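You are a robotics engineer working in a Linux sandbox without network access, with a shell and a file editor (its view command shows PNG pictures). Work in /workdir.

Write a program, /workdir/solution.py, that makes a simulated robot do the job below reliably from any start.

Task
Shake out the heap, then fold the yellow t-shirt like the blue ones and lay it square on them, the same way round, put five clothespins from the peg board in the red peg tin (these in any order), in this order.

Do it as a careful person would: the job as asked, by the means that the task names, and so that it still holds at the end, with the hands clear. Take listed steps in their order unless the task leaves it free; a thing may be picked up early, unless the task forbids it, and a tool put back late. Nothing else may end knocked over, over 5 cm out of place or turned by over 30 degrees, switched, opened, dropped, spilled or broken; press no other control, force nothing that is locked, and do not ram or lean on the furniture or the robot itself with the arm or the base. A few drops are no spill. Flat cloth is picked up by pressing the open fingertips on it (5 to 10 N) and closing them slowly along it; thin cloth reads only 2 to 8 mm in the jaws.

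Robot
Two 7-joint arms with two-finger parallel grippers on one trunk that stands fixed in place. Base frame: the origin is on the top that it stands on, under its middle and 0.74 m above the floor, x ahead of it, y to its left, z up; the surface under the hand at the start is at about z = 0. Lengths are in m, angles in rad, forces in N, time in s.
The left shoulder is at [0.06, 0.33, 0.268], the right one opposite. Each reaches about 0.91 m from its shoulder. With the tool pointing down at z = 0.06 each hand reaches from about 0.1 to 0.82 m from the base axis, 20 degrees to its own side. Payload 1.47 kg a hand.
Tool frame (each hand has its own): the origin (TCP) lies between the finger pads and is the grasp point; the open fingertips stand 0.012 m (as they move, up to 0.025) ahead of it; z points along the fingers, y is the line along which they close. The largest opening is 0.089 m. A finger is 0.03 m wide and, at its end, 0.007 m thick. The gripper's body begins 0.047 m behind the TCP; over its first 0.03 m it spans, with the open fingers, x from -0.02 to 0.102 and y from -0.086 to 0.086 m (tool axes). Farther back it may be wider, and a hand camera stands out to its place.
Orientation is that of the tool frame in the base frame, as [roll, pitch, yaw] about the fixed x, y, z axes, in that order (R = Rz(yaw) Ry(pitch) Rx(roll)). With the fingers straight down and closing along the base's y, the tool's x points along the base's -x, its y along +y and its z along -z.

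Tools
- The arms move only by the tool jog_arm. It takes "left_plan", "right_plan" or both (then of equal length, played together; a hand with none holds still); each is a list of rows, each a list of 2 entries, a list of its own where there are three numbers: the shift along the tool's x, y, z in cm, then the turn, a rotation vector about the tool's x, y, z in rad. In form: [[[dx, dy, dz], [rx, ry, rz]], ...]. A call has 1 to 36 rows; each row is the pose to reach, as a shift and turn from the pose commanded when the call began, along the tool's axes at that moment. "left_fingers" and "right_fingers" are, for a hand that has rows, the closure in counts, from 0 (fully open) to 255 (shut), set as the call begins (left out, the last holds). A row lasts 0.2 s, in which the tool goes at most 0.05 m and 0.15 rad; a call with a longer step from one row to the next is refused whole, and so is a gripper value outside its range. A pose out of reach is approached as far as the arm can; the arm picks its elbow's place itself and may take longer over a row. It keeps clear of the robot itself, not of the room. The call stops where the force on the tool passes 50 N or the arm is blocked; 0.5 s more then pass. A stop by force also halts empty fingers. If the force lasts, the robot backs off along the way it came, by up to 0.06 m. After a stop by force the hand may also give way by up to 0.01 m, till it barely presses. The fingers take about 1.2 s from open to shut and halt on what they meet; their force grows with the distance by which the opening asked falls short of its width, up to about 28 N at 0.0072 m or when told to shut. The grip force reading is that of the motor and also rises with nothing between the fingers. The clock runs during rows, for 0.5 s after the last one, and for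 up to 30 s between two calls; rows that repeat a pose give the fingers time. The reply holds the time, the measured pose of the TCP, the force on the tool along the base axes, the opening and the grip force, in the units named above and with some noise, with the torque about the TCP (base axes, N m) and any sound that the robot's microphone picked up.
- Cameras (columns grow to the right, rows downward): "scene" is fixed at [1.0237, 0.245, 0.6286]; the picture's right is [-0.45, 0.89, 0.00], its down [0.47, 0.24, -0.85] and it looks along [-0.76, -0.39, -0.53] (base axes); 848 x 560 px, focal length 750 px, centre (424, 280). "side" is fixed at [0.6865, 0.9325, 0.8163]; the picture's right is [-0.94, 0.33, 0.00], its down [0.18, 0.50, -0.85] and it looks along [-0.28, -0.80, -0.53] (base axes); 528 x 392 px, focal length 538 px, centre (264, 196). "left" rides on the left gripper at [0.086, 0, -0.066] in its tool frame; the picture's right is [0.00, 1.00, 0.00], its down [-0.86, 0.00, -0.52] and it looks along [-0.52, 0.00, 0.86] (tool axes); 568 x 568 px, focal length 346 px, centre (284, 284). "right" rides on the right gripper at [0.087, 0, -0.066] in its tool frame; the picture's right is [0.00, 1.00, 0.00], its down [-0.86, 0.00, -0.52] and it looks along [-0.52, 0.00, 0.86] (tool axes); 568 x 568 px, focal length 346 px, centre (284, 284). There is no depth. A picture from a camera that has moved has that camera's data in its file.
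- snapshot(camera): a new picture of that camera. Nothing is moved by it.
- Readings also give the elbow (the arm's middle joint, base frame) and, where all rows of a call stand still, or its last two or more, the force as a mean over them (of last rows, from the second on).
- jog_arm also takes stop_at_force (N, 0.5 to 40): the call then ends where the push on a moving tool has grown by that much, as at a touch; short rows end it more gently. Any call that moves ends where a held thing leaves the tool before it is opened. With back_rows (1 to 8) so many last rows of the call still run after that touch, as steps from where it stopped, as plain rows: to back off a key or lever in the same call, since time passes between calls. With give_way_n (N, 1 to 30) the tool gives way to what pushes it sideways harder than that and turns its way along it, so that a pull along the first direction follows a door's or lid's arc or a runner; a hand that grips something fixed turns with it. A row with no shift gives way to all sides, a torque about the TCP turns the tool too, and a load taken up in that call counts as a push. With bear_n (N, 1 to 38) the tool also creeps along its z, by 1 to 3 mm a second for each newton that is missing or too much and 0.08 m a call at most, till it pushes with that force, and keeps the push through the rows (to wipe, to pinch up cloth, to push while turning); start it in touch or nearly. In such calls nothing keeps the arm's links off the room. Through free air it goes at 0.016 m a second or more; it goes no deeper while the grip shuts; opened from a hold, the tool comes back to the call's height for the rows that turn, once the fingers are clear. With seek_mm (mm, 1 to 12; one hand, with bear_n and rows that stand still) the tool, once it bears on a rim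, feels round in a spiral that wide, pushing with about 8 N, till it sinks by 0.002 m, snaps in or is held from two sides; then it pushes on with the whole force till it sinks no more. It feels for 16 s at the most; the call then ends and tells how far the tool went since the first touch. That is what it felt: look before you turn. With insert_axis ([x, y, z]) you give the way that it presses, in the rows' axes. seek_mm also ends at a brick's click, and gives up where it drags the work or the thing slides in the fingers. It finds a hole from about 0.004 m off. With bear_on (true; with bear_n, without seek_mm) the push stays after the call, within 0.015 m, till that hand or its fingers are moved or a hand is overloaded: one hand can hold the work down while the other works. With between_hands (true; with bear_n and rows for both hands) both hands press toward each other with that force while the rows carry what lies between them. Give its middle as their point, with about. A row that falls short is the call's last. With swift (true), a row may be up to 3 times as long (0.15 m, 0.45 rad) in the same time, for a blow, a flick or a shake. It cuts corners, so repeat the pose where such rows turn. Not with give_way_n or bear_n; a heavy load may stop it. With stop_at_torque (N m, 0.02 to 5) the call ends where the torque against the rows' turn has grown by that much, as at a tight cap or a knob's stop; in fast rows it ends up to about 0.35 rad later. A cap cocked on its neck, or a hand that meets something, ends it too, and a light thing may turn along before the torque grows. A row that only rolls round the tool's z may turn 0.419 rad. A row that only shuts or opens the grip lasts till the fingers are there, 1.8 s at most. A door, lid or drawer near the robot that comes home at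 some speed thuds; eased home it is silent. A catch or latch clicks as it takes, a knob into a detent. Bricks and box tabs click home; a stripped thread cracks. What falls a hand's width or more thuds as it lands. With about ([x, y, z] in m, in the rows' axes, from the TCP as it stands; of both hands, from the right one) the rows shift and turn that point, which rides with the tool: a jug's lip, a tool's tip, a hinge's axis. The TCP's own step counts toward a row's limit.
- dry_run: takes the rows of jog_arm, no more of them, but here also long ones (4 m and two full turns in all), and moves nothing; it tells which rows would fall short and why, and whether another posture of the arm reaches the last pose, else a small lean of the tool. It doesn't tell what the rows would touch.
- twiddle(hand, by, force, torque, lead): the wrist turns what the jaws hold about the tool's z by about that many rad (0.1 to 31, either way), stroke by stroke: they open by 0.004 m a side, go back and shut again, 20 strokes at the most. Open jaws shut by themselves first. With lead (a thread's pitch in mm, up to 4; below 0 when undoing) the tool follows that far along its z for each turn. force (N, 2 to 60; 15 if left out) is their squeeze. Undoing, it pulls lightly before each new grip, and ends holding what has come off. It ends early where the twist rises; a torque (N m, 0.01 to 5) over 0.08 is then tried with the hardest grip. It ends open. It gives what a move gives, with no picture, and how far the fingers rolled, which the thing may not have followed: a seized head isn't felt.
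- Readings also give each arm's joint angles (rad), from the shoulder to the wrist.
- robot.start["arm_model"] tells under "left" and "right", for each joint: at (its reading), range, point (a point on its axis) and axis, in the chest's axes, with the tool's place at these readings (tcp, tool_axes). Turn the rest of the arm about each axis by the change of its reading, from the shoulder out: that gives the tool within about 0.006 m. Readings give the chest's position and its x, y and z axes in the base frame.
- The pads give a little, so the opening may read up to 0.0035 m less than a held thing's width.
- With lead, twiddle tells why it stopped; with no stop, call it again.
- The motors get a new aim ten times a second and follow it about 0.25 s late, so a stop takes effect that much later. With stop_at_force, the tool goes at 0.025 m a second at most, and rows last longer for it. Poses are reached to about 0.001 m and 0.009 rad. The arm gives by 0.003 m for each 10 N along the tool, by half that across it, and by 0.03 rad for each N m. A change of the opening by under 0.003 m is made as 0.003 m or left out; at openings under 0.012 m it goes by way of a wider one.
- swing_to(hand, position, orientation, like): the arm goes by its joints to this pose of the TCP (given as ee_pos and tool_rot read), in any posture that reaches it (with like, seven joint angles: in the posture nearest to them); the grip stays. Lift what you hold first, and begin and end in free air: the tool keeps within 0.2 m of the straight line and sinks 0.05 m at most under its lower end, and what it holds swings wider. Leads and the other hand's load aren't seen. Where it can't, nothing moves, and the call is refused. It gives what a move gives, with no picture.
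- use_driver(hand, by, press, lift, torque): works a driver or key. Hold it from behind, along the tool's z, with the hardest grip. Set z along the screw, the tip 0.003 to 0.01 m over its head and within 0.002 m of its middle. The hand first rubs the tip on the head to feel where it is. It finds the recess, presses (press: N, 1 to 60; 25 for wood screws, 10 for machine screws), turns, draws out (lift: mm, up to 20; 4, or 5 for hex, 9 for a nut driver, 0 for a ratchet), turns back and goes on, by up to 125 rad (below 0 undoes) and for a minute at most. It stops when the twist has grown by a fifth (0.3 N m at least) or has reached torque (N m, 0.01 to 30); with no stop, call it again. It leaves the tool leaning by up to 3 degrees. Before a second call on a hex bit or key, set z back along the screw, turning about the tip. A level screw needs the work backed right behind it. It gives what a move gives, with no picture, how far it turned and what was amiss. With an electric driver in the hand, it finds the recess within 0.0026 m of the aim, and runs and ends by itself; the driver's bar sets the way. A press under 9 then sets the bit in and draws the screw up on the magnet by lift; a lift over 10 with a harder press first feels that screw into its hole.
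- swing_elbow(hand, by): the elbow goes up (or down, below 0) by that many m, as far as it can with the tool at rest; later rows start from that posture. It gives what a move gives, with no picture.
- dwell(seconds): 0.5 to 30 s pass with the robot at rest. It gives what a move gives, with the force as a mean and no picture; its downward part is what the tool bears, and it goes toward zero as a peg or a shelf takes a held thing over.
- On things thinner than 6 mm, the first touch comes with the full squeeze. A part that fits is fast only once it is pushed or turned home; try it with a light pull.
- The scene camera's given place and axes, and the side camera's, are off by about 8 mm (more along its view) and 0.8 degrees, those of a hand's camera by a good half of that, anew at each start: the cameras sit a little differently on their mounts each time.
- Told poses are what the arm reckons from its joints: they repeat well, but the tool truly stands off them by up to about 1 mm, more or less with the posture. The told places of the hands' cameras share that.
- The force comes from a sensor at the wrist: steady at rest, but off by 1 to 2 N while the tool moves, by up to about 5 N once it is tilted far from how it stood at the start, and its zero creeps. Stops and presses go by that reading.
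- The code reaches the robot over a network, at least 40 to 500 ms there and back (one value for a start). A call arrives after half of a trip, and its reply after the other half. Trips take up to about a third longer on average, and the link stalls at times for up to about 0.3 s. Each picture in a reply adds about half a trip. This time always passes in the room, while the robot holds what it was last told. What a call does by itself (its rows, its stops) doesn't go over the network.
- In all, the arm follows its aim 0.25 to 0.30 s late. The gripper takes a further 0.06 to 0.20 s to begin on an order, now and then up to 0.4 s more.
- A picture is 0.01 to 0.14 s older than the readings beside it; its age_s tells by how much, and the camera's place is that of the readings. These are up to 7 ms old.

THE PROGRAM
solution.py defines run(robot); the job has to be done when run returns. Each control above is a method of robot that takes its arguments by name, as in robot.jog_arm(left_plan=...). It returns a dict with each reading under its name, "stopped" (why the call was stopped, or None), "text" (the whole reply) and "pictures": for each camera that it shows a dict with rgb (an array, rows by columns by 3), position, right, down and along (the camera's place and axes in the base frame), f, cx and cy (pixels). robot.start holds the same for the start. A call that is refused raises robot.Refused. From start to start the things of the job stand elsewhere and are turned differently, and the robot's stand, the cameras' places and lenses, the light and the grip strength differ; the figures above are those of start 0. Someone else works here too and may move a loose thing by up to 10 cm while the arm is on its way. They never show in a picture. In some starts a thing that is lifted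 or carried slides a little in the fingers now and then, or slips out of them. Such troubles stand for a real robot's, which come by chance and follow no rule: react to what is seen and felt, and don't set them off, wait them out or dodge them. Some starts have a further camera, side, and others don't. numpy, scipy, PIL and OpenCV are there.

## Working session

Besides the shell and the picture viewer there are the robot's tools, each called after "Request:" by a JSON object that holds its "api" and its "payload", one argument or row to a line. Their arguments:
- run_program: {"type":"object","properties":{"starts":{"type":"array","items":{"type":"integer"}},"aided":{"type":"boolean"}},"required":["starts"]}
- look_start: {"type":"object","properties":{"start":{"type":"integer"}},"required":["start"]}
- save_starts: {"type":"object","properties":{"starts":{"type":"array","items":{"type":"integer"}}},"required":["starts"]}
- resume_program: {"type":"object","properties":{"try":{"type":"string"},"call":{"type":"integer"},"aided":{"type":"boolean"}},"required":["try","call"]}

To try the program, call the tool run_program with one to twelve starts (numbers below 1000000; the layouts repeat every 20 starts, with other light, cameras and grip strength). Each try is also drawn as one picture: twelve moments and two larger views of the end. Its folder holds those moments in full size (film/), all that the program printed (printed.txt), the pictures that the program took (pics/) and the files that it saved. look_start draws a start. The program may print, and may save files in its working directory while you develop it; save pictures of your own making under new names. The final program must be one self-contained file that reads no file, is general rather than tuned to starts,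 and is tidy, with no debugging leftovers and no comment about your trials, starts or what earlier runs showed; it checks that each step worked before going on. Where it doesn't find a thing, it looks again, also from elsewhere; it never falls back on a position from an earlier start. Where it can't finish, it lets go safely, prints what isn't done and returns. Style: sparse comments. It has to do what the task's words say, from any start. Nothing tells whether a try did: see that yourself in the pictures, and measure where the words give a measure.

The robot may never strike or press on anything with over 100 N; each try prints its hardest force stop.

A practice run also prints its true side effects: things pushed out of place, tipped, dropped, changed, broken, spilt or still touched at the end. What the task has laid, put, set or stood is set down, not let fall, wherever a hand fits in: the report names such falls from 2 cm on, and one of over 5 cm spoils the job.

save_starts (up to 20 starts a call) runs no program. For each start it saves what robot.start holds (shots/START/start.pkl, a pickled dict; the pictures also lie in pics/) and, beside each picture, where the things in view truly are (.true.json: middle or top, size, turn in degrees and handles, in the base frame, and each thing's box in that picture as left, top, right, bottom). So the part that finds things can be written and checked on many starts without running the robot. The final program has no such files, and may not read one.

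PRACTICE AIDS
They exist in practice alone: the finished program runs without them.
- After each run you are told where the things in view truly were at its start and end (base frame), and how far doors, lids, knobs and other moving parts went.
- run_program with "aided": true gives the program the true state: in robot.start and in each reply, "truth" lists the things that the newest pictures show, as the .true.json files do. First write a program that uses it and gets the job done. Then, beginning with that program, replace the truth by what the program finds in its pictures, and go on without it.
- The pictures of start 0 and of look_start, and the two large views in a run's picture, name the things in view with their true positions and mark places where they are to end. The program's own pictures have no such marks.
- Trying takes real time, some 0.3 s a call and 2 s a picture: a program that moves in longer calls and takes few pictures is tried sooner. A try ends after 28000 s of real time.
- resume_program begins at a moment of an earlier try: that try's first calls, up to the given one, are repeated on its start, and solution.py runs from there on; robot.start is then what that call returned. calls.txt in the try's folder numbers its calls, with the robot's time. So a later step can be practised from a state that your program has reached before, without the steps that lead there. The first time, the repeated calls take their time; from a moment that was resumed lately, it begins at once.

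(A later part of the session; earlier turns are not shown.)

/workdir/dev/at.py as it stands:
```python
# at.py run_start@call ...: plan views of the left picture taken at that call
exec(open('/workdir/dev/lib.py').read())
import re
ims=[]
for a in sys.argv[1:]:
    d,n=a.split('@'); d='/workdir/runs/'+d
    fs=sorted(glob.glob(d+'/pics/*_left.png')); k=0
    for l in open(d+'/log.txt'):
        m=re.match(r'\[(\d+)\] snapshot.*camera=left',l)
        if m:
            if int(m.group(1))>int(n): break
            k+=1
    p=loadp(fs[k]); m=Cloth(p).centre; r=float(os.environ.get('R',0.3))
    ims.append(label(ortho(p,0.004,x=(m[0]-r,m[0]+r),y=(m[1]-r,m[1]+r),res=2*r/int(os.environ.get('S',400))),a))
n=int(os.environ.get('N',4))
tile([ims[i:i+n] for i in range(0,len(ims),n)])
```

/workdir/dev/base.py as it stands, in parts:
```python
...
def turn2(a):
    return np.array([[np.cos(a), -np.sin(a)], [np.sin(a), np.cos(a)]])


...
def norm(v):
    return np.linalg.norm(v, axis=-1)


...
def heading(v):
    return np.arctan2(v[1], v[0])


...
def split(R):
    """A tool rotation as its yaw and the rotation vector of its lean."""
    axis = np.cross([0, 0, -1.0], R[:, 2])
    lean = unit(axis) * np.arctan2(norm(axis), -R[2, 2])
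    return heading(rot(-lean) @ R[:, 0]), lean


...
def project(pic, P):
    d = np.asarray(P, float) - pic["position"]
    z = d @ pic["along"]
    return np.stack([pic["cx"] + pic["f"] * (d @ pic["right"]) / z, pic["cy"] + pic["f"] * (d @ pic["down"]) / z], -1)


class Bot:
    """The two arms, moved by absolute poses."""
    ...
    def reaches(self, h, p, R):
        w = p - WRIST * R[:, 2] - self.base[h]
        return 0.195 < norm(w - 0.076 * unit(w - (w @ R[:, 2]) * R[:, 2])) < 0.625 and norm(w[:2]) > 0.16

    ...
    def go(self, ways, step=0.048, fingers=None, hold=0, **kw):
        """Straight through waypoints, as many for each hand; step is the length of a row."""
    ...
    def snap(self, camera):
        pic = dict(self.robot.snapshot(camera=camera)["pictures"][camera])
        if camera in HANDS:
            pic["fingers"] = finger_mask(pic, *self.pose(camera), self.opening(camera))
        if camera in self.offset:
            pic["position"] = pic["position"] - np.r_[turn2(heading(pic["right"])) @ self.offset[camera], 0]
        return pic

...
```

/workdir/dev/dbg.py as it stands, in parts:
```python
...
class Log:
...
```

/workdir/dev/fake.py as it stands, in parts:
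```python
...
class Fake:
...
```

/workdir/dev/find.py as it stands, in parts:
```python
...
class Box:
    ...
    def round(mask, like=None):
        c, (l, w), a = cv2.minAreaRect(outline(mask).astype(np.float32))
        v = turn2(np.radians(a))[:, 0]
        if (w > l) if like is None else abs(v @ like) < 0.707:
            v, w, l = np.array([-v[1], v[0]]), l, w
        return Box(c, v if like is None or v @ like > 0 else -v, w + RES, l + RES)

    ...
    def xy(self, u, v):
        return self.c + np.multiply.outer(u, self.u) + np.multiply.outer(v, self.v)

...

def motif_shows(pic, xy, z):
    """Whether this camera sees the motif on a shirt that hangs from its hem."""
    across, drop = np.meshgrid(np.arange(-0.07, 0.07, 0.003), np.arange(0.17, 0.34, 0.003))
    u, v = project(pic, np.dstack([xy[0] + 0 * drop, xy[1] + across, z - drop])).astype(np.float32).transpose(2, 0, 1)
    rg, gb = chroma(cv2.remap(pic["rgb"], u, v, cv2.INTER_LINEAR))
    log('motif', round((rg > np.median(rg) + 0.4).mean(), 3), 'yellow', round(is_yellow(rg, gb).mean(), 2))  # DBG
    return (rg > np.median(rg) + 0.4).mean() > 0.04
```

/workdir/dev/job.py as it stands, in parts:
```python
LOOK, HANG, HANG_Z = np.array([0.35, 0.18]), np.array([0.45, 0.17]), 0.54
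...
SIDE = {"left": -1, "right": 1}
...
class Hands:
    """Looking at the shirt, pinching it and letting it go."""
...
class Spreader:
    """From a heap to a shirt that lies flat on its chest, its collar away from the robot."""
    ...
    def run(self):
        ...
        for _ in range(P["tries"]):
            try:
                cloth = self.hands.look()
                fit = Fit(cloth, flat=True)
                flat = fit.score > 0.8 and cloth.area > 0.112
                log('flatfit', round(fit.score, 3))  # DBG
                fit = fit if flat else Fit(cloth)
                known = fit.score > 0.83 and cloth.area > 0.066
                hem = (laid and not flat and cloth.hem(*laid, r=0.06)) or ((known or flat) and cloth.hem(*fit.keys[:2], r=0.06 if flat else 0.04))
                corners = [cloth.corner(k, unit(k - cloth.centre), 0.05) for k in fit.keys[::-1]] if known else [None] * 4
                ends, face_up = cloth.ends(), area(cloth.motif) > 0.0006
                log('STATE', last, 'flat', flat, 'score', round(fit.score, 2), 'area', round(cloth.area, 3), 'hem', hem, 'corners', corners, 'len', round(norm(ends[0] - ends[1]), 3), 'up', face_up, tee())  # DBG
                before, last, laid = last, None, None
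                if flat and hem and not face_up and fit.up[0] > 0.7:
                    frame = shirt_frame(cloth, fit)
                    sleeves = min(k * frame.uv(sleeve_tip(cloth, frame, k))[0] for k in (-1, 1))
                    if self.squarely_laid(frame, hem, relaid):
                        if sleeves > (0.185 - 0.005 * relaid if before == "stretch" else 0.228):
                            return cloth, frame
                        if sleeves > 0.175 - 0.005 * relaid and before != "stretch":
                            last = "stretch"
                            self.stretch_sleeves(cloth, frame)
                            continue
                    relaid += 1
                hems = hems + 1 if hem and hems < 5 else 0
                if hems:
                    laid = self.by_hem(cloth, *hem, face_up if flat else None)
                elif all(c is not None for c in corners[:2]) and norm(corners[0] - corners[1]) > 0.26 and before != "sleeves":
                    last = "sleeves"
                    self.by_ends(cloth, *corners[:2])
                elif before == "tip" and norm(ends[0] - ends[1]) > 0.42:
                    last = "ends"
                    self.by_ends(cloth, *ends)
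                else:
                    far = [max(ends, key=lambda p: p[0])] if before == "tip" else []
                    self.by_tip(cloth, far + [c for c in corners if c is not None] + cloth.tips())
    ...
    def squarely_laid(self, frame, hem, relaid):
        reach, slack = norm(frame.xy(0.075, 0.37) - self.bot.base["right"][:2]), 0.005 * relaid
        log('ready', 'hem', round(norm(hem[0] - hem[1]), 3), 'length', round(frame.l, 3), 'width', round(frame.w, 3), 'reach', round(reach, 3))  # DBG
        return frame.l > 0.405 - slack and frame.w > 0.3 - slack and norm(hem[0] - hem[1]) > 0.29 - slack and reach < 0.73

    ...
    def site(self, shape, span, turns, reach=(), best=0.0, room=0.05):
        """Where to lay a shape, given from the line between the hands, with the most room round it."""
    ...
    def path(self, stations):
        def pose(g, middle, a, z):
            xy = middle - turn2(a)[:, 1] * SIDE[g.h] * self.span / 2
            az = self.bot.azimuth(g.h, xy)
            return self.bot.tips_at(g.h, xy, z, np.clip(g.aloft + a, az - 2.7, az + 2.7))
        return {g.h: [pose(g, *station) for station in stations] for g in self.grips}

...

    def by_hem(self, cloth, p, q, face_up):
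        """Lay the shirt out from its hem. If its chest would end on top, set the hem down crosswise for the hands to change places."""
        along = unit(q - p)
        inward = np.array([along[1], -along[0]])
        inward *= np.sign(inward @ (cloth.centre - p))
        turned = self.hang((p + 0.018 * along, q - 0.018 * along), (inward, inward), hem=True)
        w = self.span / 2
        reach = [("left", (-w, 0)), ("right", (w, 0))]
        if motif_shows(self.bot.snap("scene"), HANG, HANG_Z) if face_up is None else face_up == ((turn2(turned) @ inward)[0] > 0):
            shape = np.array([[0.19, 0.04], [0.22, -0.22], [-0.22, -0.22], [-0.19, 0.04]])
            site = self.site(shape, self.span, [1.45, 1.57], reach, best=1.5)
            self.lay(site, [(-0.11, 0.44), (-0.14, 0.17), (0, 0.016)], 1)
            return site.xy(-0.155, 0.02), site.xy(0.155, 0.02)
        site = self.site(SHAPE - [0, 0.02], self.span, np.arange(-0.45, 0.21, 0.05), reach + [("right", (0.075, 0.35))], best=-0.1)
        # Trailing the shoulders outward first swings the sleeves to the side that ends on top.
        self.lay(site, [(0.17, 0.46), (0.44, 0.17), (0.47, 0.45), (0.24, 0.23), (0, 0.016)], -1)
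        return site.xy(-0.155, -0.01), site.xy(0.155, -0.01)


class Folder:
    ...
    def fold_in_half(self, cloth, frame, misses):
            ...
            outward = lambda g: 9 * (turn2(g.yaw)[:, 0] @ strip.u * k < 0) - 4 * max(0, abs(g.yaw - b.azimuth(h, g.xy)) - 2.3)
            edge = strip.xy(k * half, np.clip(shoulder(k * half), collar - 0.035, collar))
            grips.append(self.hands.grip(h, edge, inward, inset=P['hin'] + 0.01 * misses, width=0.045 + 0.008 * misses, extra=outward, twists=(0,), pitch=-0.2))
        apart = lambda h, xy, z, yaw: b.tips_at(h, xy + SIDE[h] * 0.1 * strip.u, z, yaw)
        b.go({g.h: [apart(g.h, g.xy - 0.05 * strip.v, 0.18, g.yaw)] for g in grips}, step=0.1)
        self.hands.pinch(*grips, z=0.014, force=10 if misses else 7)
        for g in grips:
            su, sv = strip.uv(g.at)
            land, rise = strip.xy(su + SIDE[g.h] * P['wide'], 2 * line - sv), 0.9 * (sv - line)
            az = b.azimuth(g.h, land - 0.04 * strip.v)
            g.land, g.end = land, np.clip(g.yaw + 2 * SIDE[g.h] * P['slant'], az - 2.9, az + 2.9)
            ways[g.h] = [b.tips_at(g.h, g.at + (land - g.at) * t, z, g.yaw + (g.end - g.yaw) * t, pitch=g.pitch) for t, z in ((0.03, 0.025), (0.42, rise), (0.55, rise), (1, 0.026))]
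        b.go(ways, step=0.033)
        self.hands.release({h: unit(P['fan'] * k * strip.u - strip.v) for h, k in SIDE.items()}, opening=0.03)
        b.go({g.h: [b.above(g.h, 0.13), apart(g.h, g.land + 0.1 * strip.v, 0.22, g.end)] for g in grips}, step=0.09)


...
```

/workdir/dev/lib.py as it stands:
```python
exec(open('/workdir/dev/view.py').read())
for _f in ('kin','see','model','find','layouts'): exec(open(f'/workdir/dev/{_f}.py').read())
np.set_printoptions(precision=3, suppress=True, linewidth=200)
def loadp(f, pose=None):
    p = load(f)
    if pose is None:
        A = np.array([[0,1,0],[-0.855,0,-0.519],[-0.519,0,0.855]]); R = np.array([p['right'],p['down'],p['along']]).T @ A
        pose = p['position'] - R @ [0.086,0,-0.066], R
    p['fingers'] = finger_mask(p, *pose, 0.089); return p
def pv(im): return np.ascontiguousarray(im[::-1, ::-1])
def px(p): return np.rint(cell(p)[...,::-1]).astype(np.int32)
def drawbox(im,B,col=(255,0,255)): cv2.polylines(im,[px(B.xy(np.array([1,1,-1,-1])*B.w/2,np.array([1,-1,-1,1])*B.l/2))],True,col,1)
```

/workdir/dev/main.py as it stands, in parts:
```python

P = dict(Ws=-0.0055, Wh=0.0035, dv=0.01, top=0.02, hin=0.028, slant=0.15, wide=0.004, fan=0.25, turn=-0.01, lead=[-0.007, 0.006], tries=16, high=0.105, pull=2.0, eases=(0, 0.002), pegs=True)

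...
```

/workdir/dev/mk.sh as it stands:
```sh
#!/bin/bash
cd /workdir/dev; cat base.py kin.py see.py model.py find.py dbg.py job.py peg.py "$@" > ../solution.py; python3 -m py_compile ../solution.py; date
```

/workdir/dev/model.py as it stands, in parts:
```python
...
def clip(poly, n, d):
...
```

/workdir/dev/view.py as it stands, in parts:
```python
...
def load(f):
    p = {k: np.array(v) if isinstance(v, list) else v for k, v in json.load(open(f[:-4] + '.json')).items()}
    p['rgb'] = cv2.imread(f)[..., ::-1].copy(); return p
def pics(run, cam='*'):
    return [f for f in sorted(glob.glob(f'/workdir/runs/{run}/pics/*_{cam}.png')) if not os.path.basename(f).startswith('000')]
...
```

View /workdir/tmp/a.png

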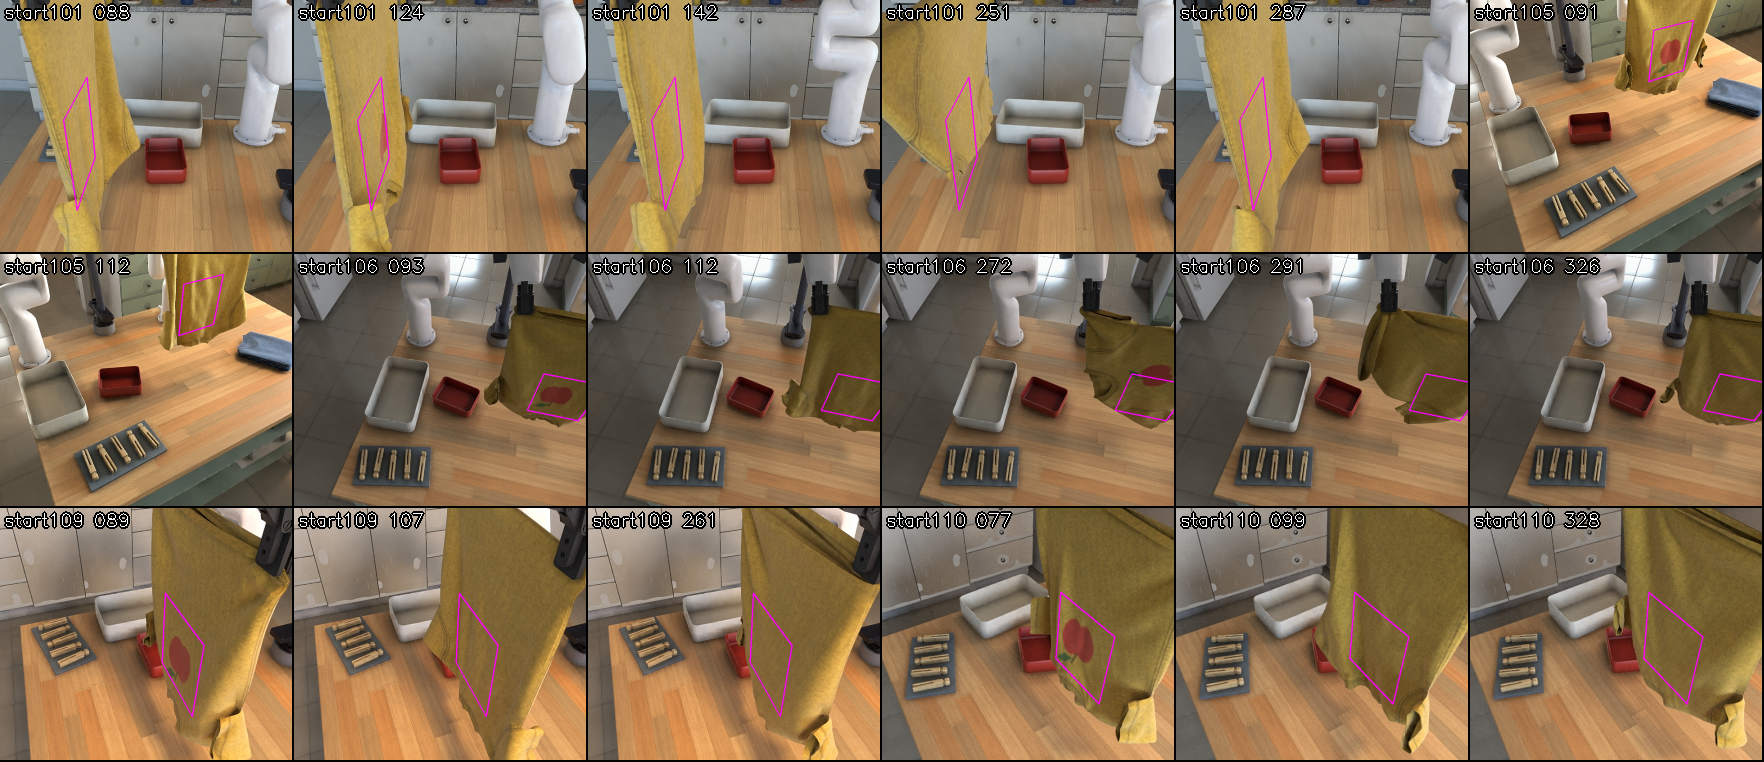

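```bash
cd /workdir && python3 - <<'EOF'
import glob,json,os,numpy as np
seen={}
for f in sorted(glob.glob('shots/*/pics/000_scene.json'))+sorted(glob.glob('runs/*/pics/000_scene.json')):
    s=f.split('/')[1].split('start')[-1]
    if s in seen: continue
    j=json.load(open(f)); p=np.array(j['position']); seen[s]=1
    d=p[:2]-[0.45,0.17]
    g=f.replace('scene','side'); side=np.round(json.load(open(g))['position'],2) if os.path.exists(g) else ''
    c=np.array([0.45,0.17,0.285])-p; z=c@j['along']
    print(s,p.round(2),'az',round(np.degrees(np.arctan2(d[1],d[0]))),'px',round(j['cx']+j['f']*(c@j['right'])/z),round(j['cy']+j['f']*(c@j['down'])/z),'of',2*j['cx'],2*j['cy'],side)
EOF
```

```text
0 [1.02 0.24 0.63] az 7 px 650 285 of 848.0 560.0 [0.69 0.93 0.82]
1 [ 1.07 -0.07  0.81] az -21 px 721 252 of 848.0 560.0 [0.81 0.45 0.66]
10 [ 0.94 -0.55  0.64] az -56 px 545 99 of 848.0 560.0 [1.01 0.2  0.72]
11 [0.94 0.4  0.66] az 26 px 609 265 of 848.0 560.0 [ 0.94 -0.35  0.75]
12 [ 1.01 -0.31  0.73] az -41 px 590 140 of 848.0 560.0 [0.39 0.59 0.73]
13 [1.08 0.13 0.7 ] az -3 px 692 236 of 848.0 560.0 [-0.16 -0.5   0.7 ]
14 [0.92 0.07 0.84] az -12 px 659 279 of 848.0 560.0 [ 0.93 -0.66  1.11]
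15 [0.98 0.38 0.63] az 21 px 620 248 of 848.0 560.0 [ 0.83 -0.35  0.89]
16 [0.76 0.54 0.66] az 50 px 544 281 of 848.0 560.0 [ 1.12 -0.15  0.64]
17 [0.88 0.32 0.77] az 19 px 617 299 of 848.0 560.0 [ 0.85 -0.55  0.77]
18 [ 0.72 -0.77  0.62] az -74 px 495 103 of 848.0 560.0 [0.76 0.28 0.88]
19 [ 1.15 -0.    0.64] az -14 px 676 183 of 848.0 560.0 [0.63 0.66 0.64]
2 [ 0.62 -0.58  0.76] az -77 px 523 110 of 848.0 560.0 [0.63 0.48 0.76]
3 [ 0.95 -0.01  0.86] az -19 px 608 246 of 848.0 560.0 [0.34 0.57 0.79]
4 [0.83 0.17 0.9 ] az 0 px 632 362 of 848.0 560.0 [ 1.53 -0.42  1.27]
5 [ 0.7  -0.51  0.85] az -70 px 519 87 of 848.0 560.0 [0.55 0.56 0.75]
6 [0.85 0.5  0.71] az 39 px 573 285 of 848.0 560.0 [ 0.98 -0.51  0.73]
7 [0.6  0.58 0.66] az 70 px 467 315 of 848.0 560.0 [1.11 0.02 0.64]
8 [ 0.91 -0.02  0.9 ] az -22 px 651 274 of 848.0 560.0 [0.29 0.93 0.89]
9 [0.75 0.5  0.76] az 48 px 549 321 of 848.0 560.0 [ 1.27 -0.56  0.96]
20 [1.03 0.2  0.64] az 3 px 667 284 of 848.0 560.0 [ 1.02 -0.4   0.64]
31 [-0.19 -0.42  0.69] az -137 px 287 146 of 848.0 560.0 [ 1.06 -0.17  0.69]
32 [0.94 0.21 0.78] az 4 px 637 299 of 848.0 560.0 [0.72 0.92 0.78]
35 [0.65 0.45 0.83] az 55 px 496 371 of 848.0 560.0 [ 0.97 -0.13  0.83]
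37 [1.07 0.26 0.65] az 8 px 661 242 of 848.0 560.0 [ 0.68 -0.56  0.86]
101 [0.31 0.63 0.62] az 107 px 282 315 of 848.0 560.0 [ 1.12 -0.32  0.61]
105 [ 1.04 -0.34  0.69] az -41 px 544 116 of 848.0 560.0 [1.27 0.27 0.95]
106 [ 0.93 -0.04  0.94] az -23 px 696 322 of 848.0 560.0 [1.35 0.12 1.54]
109 [0.64 0.52 0.67] az 61 px 497 327 of 848.0 560.0 [ 1.17 -0.45  0.67]
110 [0.76 0.49 0.71] az 46 px 541 314 of 848.0 560.0 [ 1.11 -0.18  0.65]
```

```bash
cd /workdir/dev && N=6 S=310 python3 at.py 028_start101@338 028_start101@349 028_start105@96 028_start105@108 028_start106@95 028_start106@107 028_start106@301 028_start106@313 028_start109@90 028_start109@102 028_start109@226 028_start109@237 028_start110@83 028_start110@95 028_start110@154 028_start110@166 028_start110@289 028_start110@300 028_start110@314 028_start110@325; grep -h "check stretch" ../runs/028*/log.txt | cut -c1-190
```

```text
check stretch [0.023 0.079] [0.085 0.1  ] [([-0.243,  0.326]), ([0.243, 0.289])] [([-0.5, -1. ,  0. ]), ([ 0.8,  0.4, -0.2])] [0.0024, 0.0028]
check stretch [0.03  0.065] [0.045 0.1  ] [([-0.229,  0.318]), ([0.217, 0.305])] [([-0.2, -1.8, -0.2]), ([ 0.9,  1.7, -0.1])] [0.0027, 0.0034]
check stretch [0.065 0.023] [0.09 0.1 ] [([-0.222,  0.344]), ([0.234, 0.315])] [([-0.9, -1.6, -0.2]), ([0.7, 1.4, 0.7])] [0.0028, 0.0024]
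check stretch [0.034 0.046] [0.065 0.1  ] [([-0.237,  0.333]), ([0.237, 0.283])] [([-0.2, -1.5,  0.2]), ([0.9, 1.6, 0.3])] [0.0032, 0.0024]
check stretch [0.064 0.018] [0.095 0.1  ] [([-0.221,  0.341]), ([0.235, 0.332])] [([-0.8, -1.8,  0. ]), ([0.7, 1.9, 0.2])] [0.0021, 0.0023]
check stretch [0.053 0.062] [0.055 0.1  ] [([-0.241,  0.292]), ([0.241, 0.298])] [([-0.4, -0.7,  0.3]), ([ 0.4,  0.8, -0.7])] [0.0021, 0.0021]
check stretch [0.021 0.074] [0.1  0.05] [([-0.25 ,  0.312]), ([0.191, 0.251])] [([-0.4, -0.6, -0.2]), ([0.6, 1.5, 0.4])] [0.0023, 0.0036]
check stretch [0.023 0.072] [0.1 0.1] [([-0.233,  0.317]), ([0.213, 0.27 ])] [([-0.6, -1.3, -0.2]), ([0.8, 2.1, 0.6])] [0.0029, 0.0031]
check stretch [0.016 0.052] [0.1 0.1] [([-0.233,  0.311]), ([0.213, 0.251])] [([-0.8, -1.3, -0.3]), ([0.8, 2.6, 0.6])] [0.0029, 0.0029]
check stretch [0.078 0.066] [0.1 0.1] [([-0.195,  0.338]), ([0.201, 0.286])] [([-0.9, -1.8, -0.1]), ([1.1, 2.7, 0.1])] [0.0031, 0.0031]
check stretch [0.057 0.043] [0.1 0.1] [([-0.242,  0.302]), ([0.242, 0.333])] [([-0.9, -1.8, -0.3]), ([1. , 2.6, 0.1])] [0.0023, 0.0029]
check stretch [0.054 0.063] [0.03 0.1 ] [([-0.198,  0.287]), ([0.221, 0.361])] [([-0.6, -1.6, -0.6]), ([0.9, 2. , 0.4])] [0.0036, 0.0036]
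```

View /workdir/tmp/a.png

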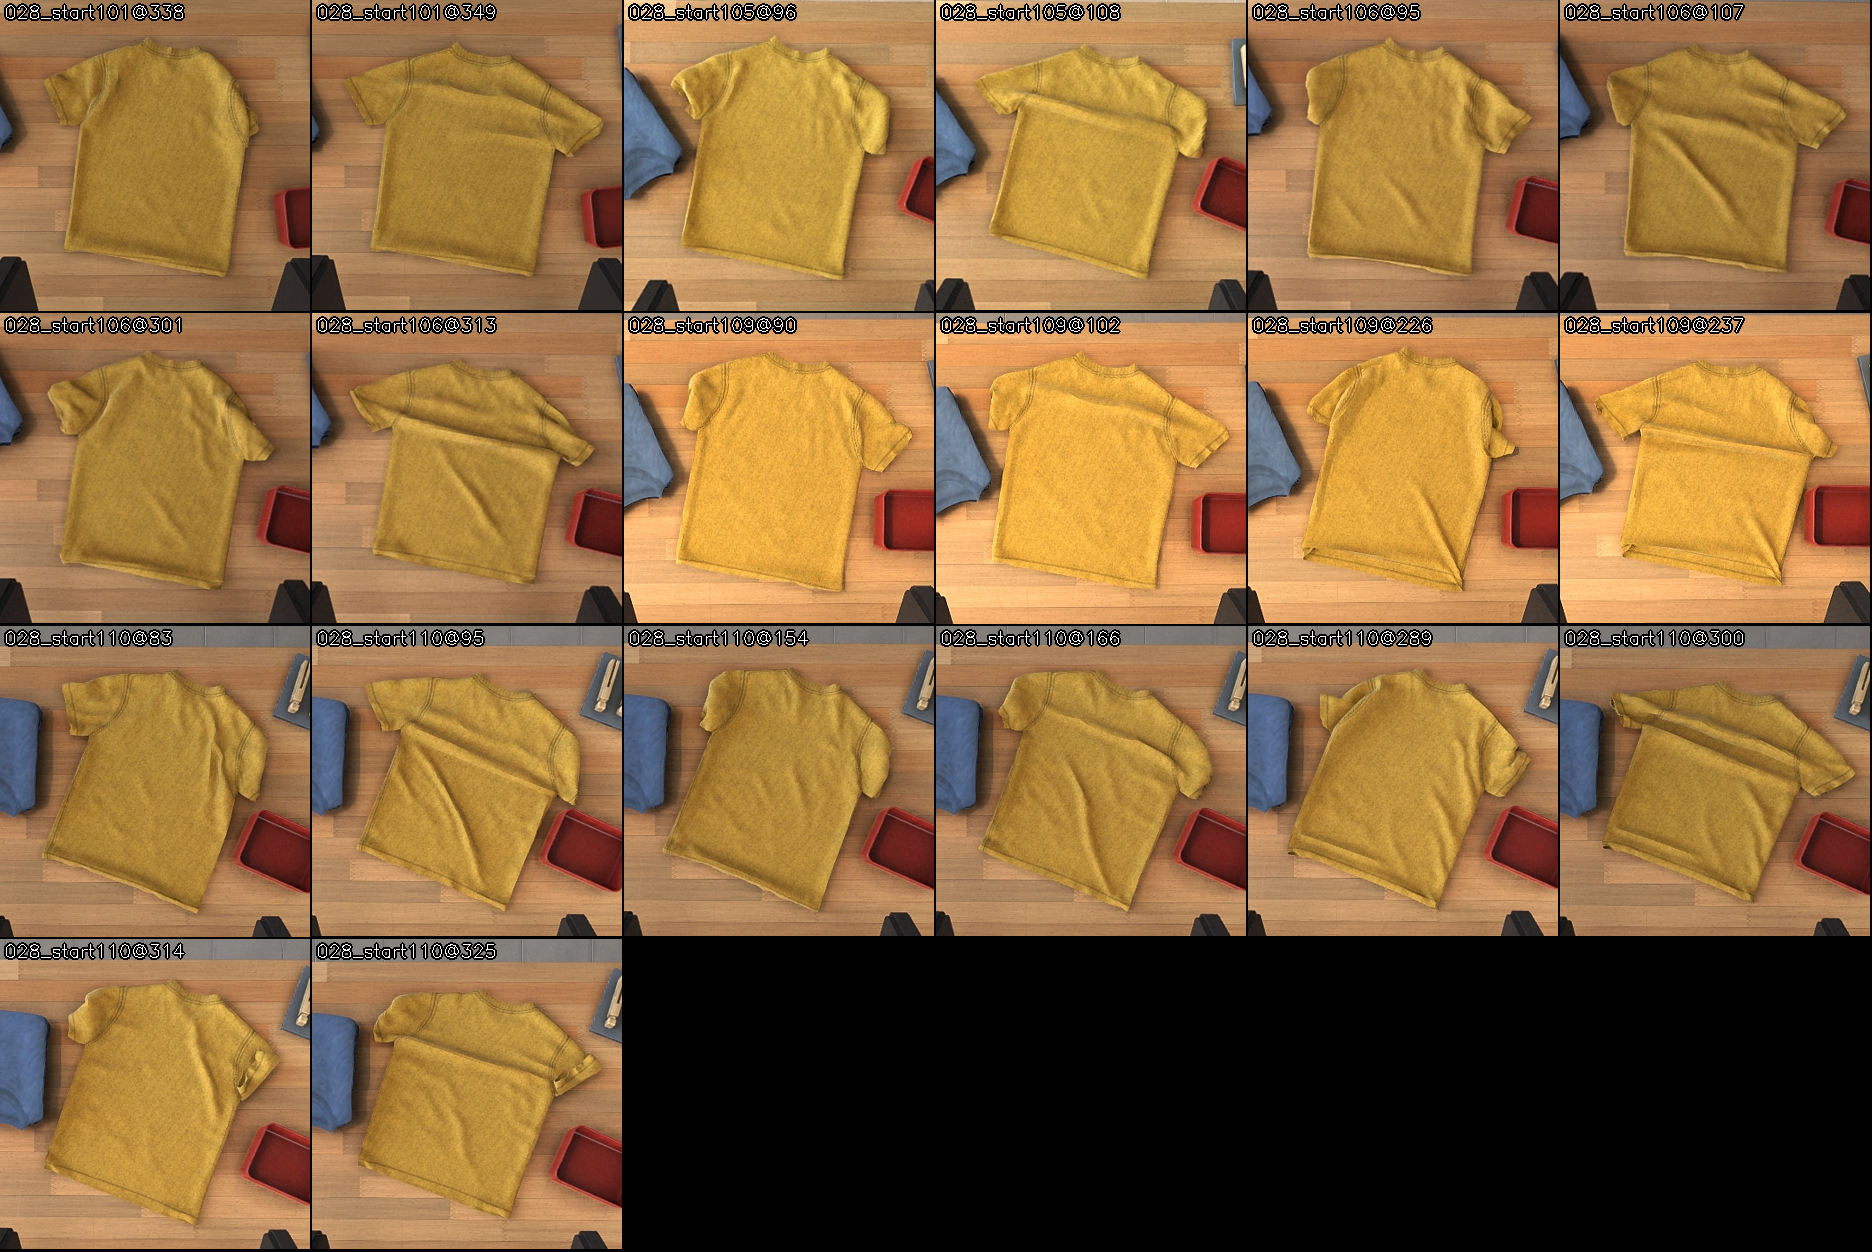

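```bash
cd /workdir/dev && grep -n "snapshot.*left" ../runs/028_start109/log.txt | sed -n '11,18p' | cut -d' ' -f1 | tr '\n' ' '; N=6 S=310 R=0.24 python3 at.py 028_start109@111 028_start109@120 028_start109@129 028_start109@138 028_start109@150 028_start110@202 028_start110@214 028_start110@361 028_start110@374 028_start110@386 028_start110@397 028_start110@410 028_start106@145 028_start106@157 028_start106@169 028_start106@181 028_start109@274 028_start109@286 028_start109@298 028_start109@311  028_start105@146 028_start105@158 028_start101@388 028_start101@400
```

```text
256:[89] 299:[102] 323:[111] 344:[120] 365:[129] 386:[138] 424:[150] 433:[153] 
```

View /workdir/tmp/a.png

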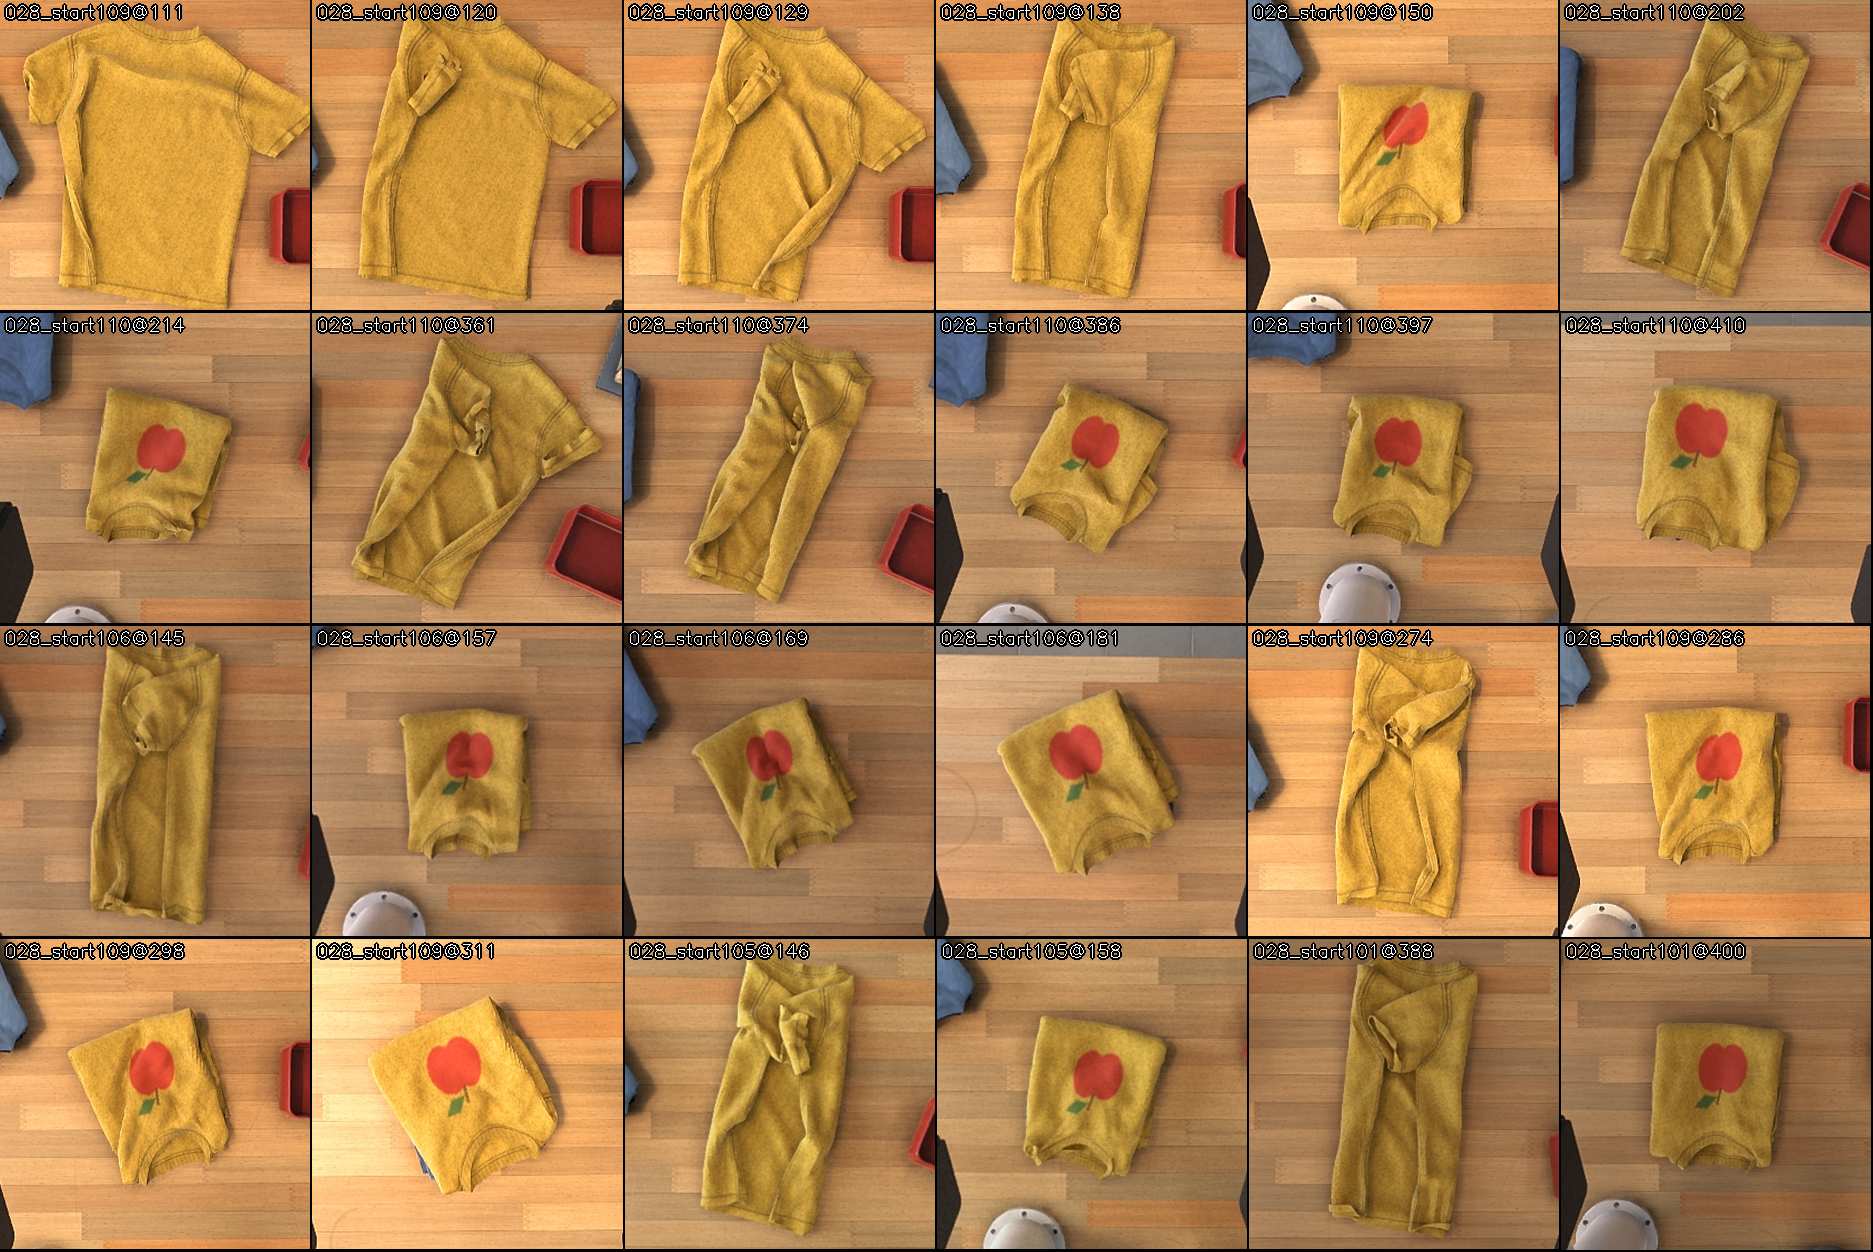

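```bash
cd /workdir/dev && cat > sub.py <<'EOF'
def sub(f, pairs):
    s=open(f).read()
    for a,b in pairs:
        assert s.count(a)==1,(f,a,s.count(a))
        s=s.replace(a,b)
    open(f,'w').write(s)
EOF
python3 - <<'EOF'
from sub import sub
sub('find.py',[('''def motif_shows(pic, xy, z):
    """Whether this camera sees the motif on a shirt that hangs from its hem."""
    across, drop = np.meshgrid(np.arange(-0.07, 0.07, 0.003), np.arange(0.17, 0.34, 0.003))
    u, v = project(pic, np.dstack([xy[0] + 0 * drop, xy[1] + across, z - drop])).astype(np.float32).transpose(2, 0, 1)''',
'''def motif_shows(pic, xy, z, yaw):
    """Whether this camera sees the motif on a shirt that hangs from its hem."""
    across, drop = np.meshgrid(np.arange(-0.07, 0.07, 0.003), np.arange(0.17, 0.34, 0.003))
    u, v = project(pic, np.dstack([xy + across[..., None] * turn2(yaw)[:, 1], z - drop])).astype(np.float32).transpose(2, 0, 1)''')])
sub('job.py',[
('''                hem = (laid and not flat and cloth.hem(*laid, r=0.06)) or ((known or flat) and cloth.hem(*fit.keys[:2], r=0.06 if flat else 0.04))
''','''                hem = laid and not flat and cloth.hem(*laid, r=0.06)
                swapped = bool(hem) and last == "crosswise"
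                hem = hem or ((known or flat) and cloth.hem(*fit.keys[:2], r=0.06 if flat else 0.04))
'''),
('''                    laid = self.by_hem(cloth, *hem, face_up if flat else None)
''','''                    last, laid = self.by_hem(cloth, *hem, face_up if flat else None, swapped)
'''),
('''    def by_hem(self, cloth, p, q, face_up):
''','''    def chest_outward(self):
        """Whether the hanging shirt's chest faces away from the robot, turning it toward the scene camera if need be."""
        pic = self.bot.snap("scene")
        toward = pic["position"][:2] - HANG
        askew = heading(toward if toward[0] > 0 else -toward)
        turn = askew - np.clip(askew, -0.95, 0.95)
        if abs(turn) > 0.1:
            self.bot.go(self.path([(HANG, turn, HANG_Z)]), hold=4)
            pic = self.bot.snap("scene")
            self.bot.go(self.path([(HANG, 0, HANG_Z)]), hold=2)
        return motif_shows(pic, HANG, HANG_Z, turn) == (toward[0] > 0)

    def by_hem(self, cloth, p, q, face_up, swapped):
'''),
('''        if motif_shows(self.bot.snap("scene"), HANG, HANG_Z) if face_up is None else face_up == ((turn2(turned) @ inward)[0] > 0):
''','''        if not swapped and (self.chest_outward() if face_up is None else face_up == ((turn2(turned) @ inward)[0] > 0)):
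'''),
('''            return site.xy(-0.155, 0.02), site.xy(0.155, 0.02)''','''            return "crosswise", (site.xy(-0.155, 0.02), site.xy(0.155, 0.02))'''),
('''        return site.xy(-0.155, -0.01), site.xy(0.155, -0.01)''','''        return "hem", (site.xy(-0.155, -0.01), site.xy(0.155, -0.01))'''),
('frame.l > 0.405 - slack','frame.l > 0.4 - slack'),
("strip.xy(su + SIDE[g.h] * P['wide'], 2 * line - sv)","strip.xy(su + SIDE[g.h] * P['wide'] + P['skew'], 2 * line - sv)"),
])
sub('main.py',[('Ws=-0.0055, Wh=0.0035','Ws=-0.007, Wh=0.002, skew=0.008'),('top=0.02,','top=0.019,'),('tries=16','tries=20'),('eases=(0, 0.002)','eases=(0, 0.001, 0.003)')])
EOF
./mk.sh main.py; cat > t1.py <<'EOF'
import sys; sys.argv=['x']
src=open('/workdir/dev/fake.py').read().split("if __name__")[0]; exec(src)
f=Fake([]); b=Bot(Log(f)); H=Hands(b); S=Spreader(H); S.span=0.3
S.grips=[SimpleNamespace(h='left',aloft=-1.57),SimpleNamespace(h='right',aloft=1.57)]
for a in (-0.62,0,0.62):
    for h,(pose,) in S.path([(HANG,a,HANG_Z)]).items(): print(a,h,pose[0],norm(split(pose[1])[1]).round(2),b.reaches(h,*pose))
for fn in pics('028_start101','scene')[:2]+pics('028_start105','scene'):
    print(motif_shows(load(fn),HANG,HANG_Z,0.0))
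EOF
python3 t1.py
```

```text
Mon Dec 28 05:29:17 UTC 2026
-0.62 left [0.531 0.293 0.566] 0.25 True
-0.62 right [0.359 0.043 0.568] 0.25 True
0 left [0.449 0.32  0.565] 0.05 True
0 right [0.444 0.014 0.567] 0.35 True
0.62 left [0.363 0.292 0.565] 0.0 True
0.62 right [0.527 0.04  0.562] 0.55 True
False
True
True
False
```

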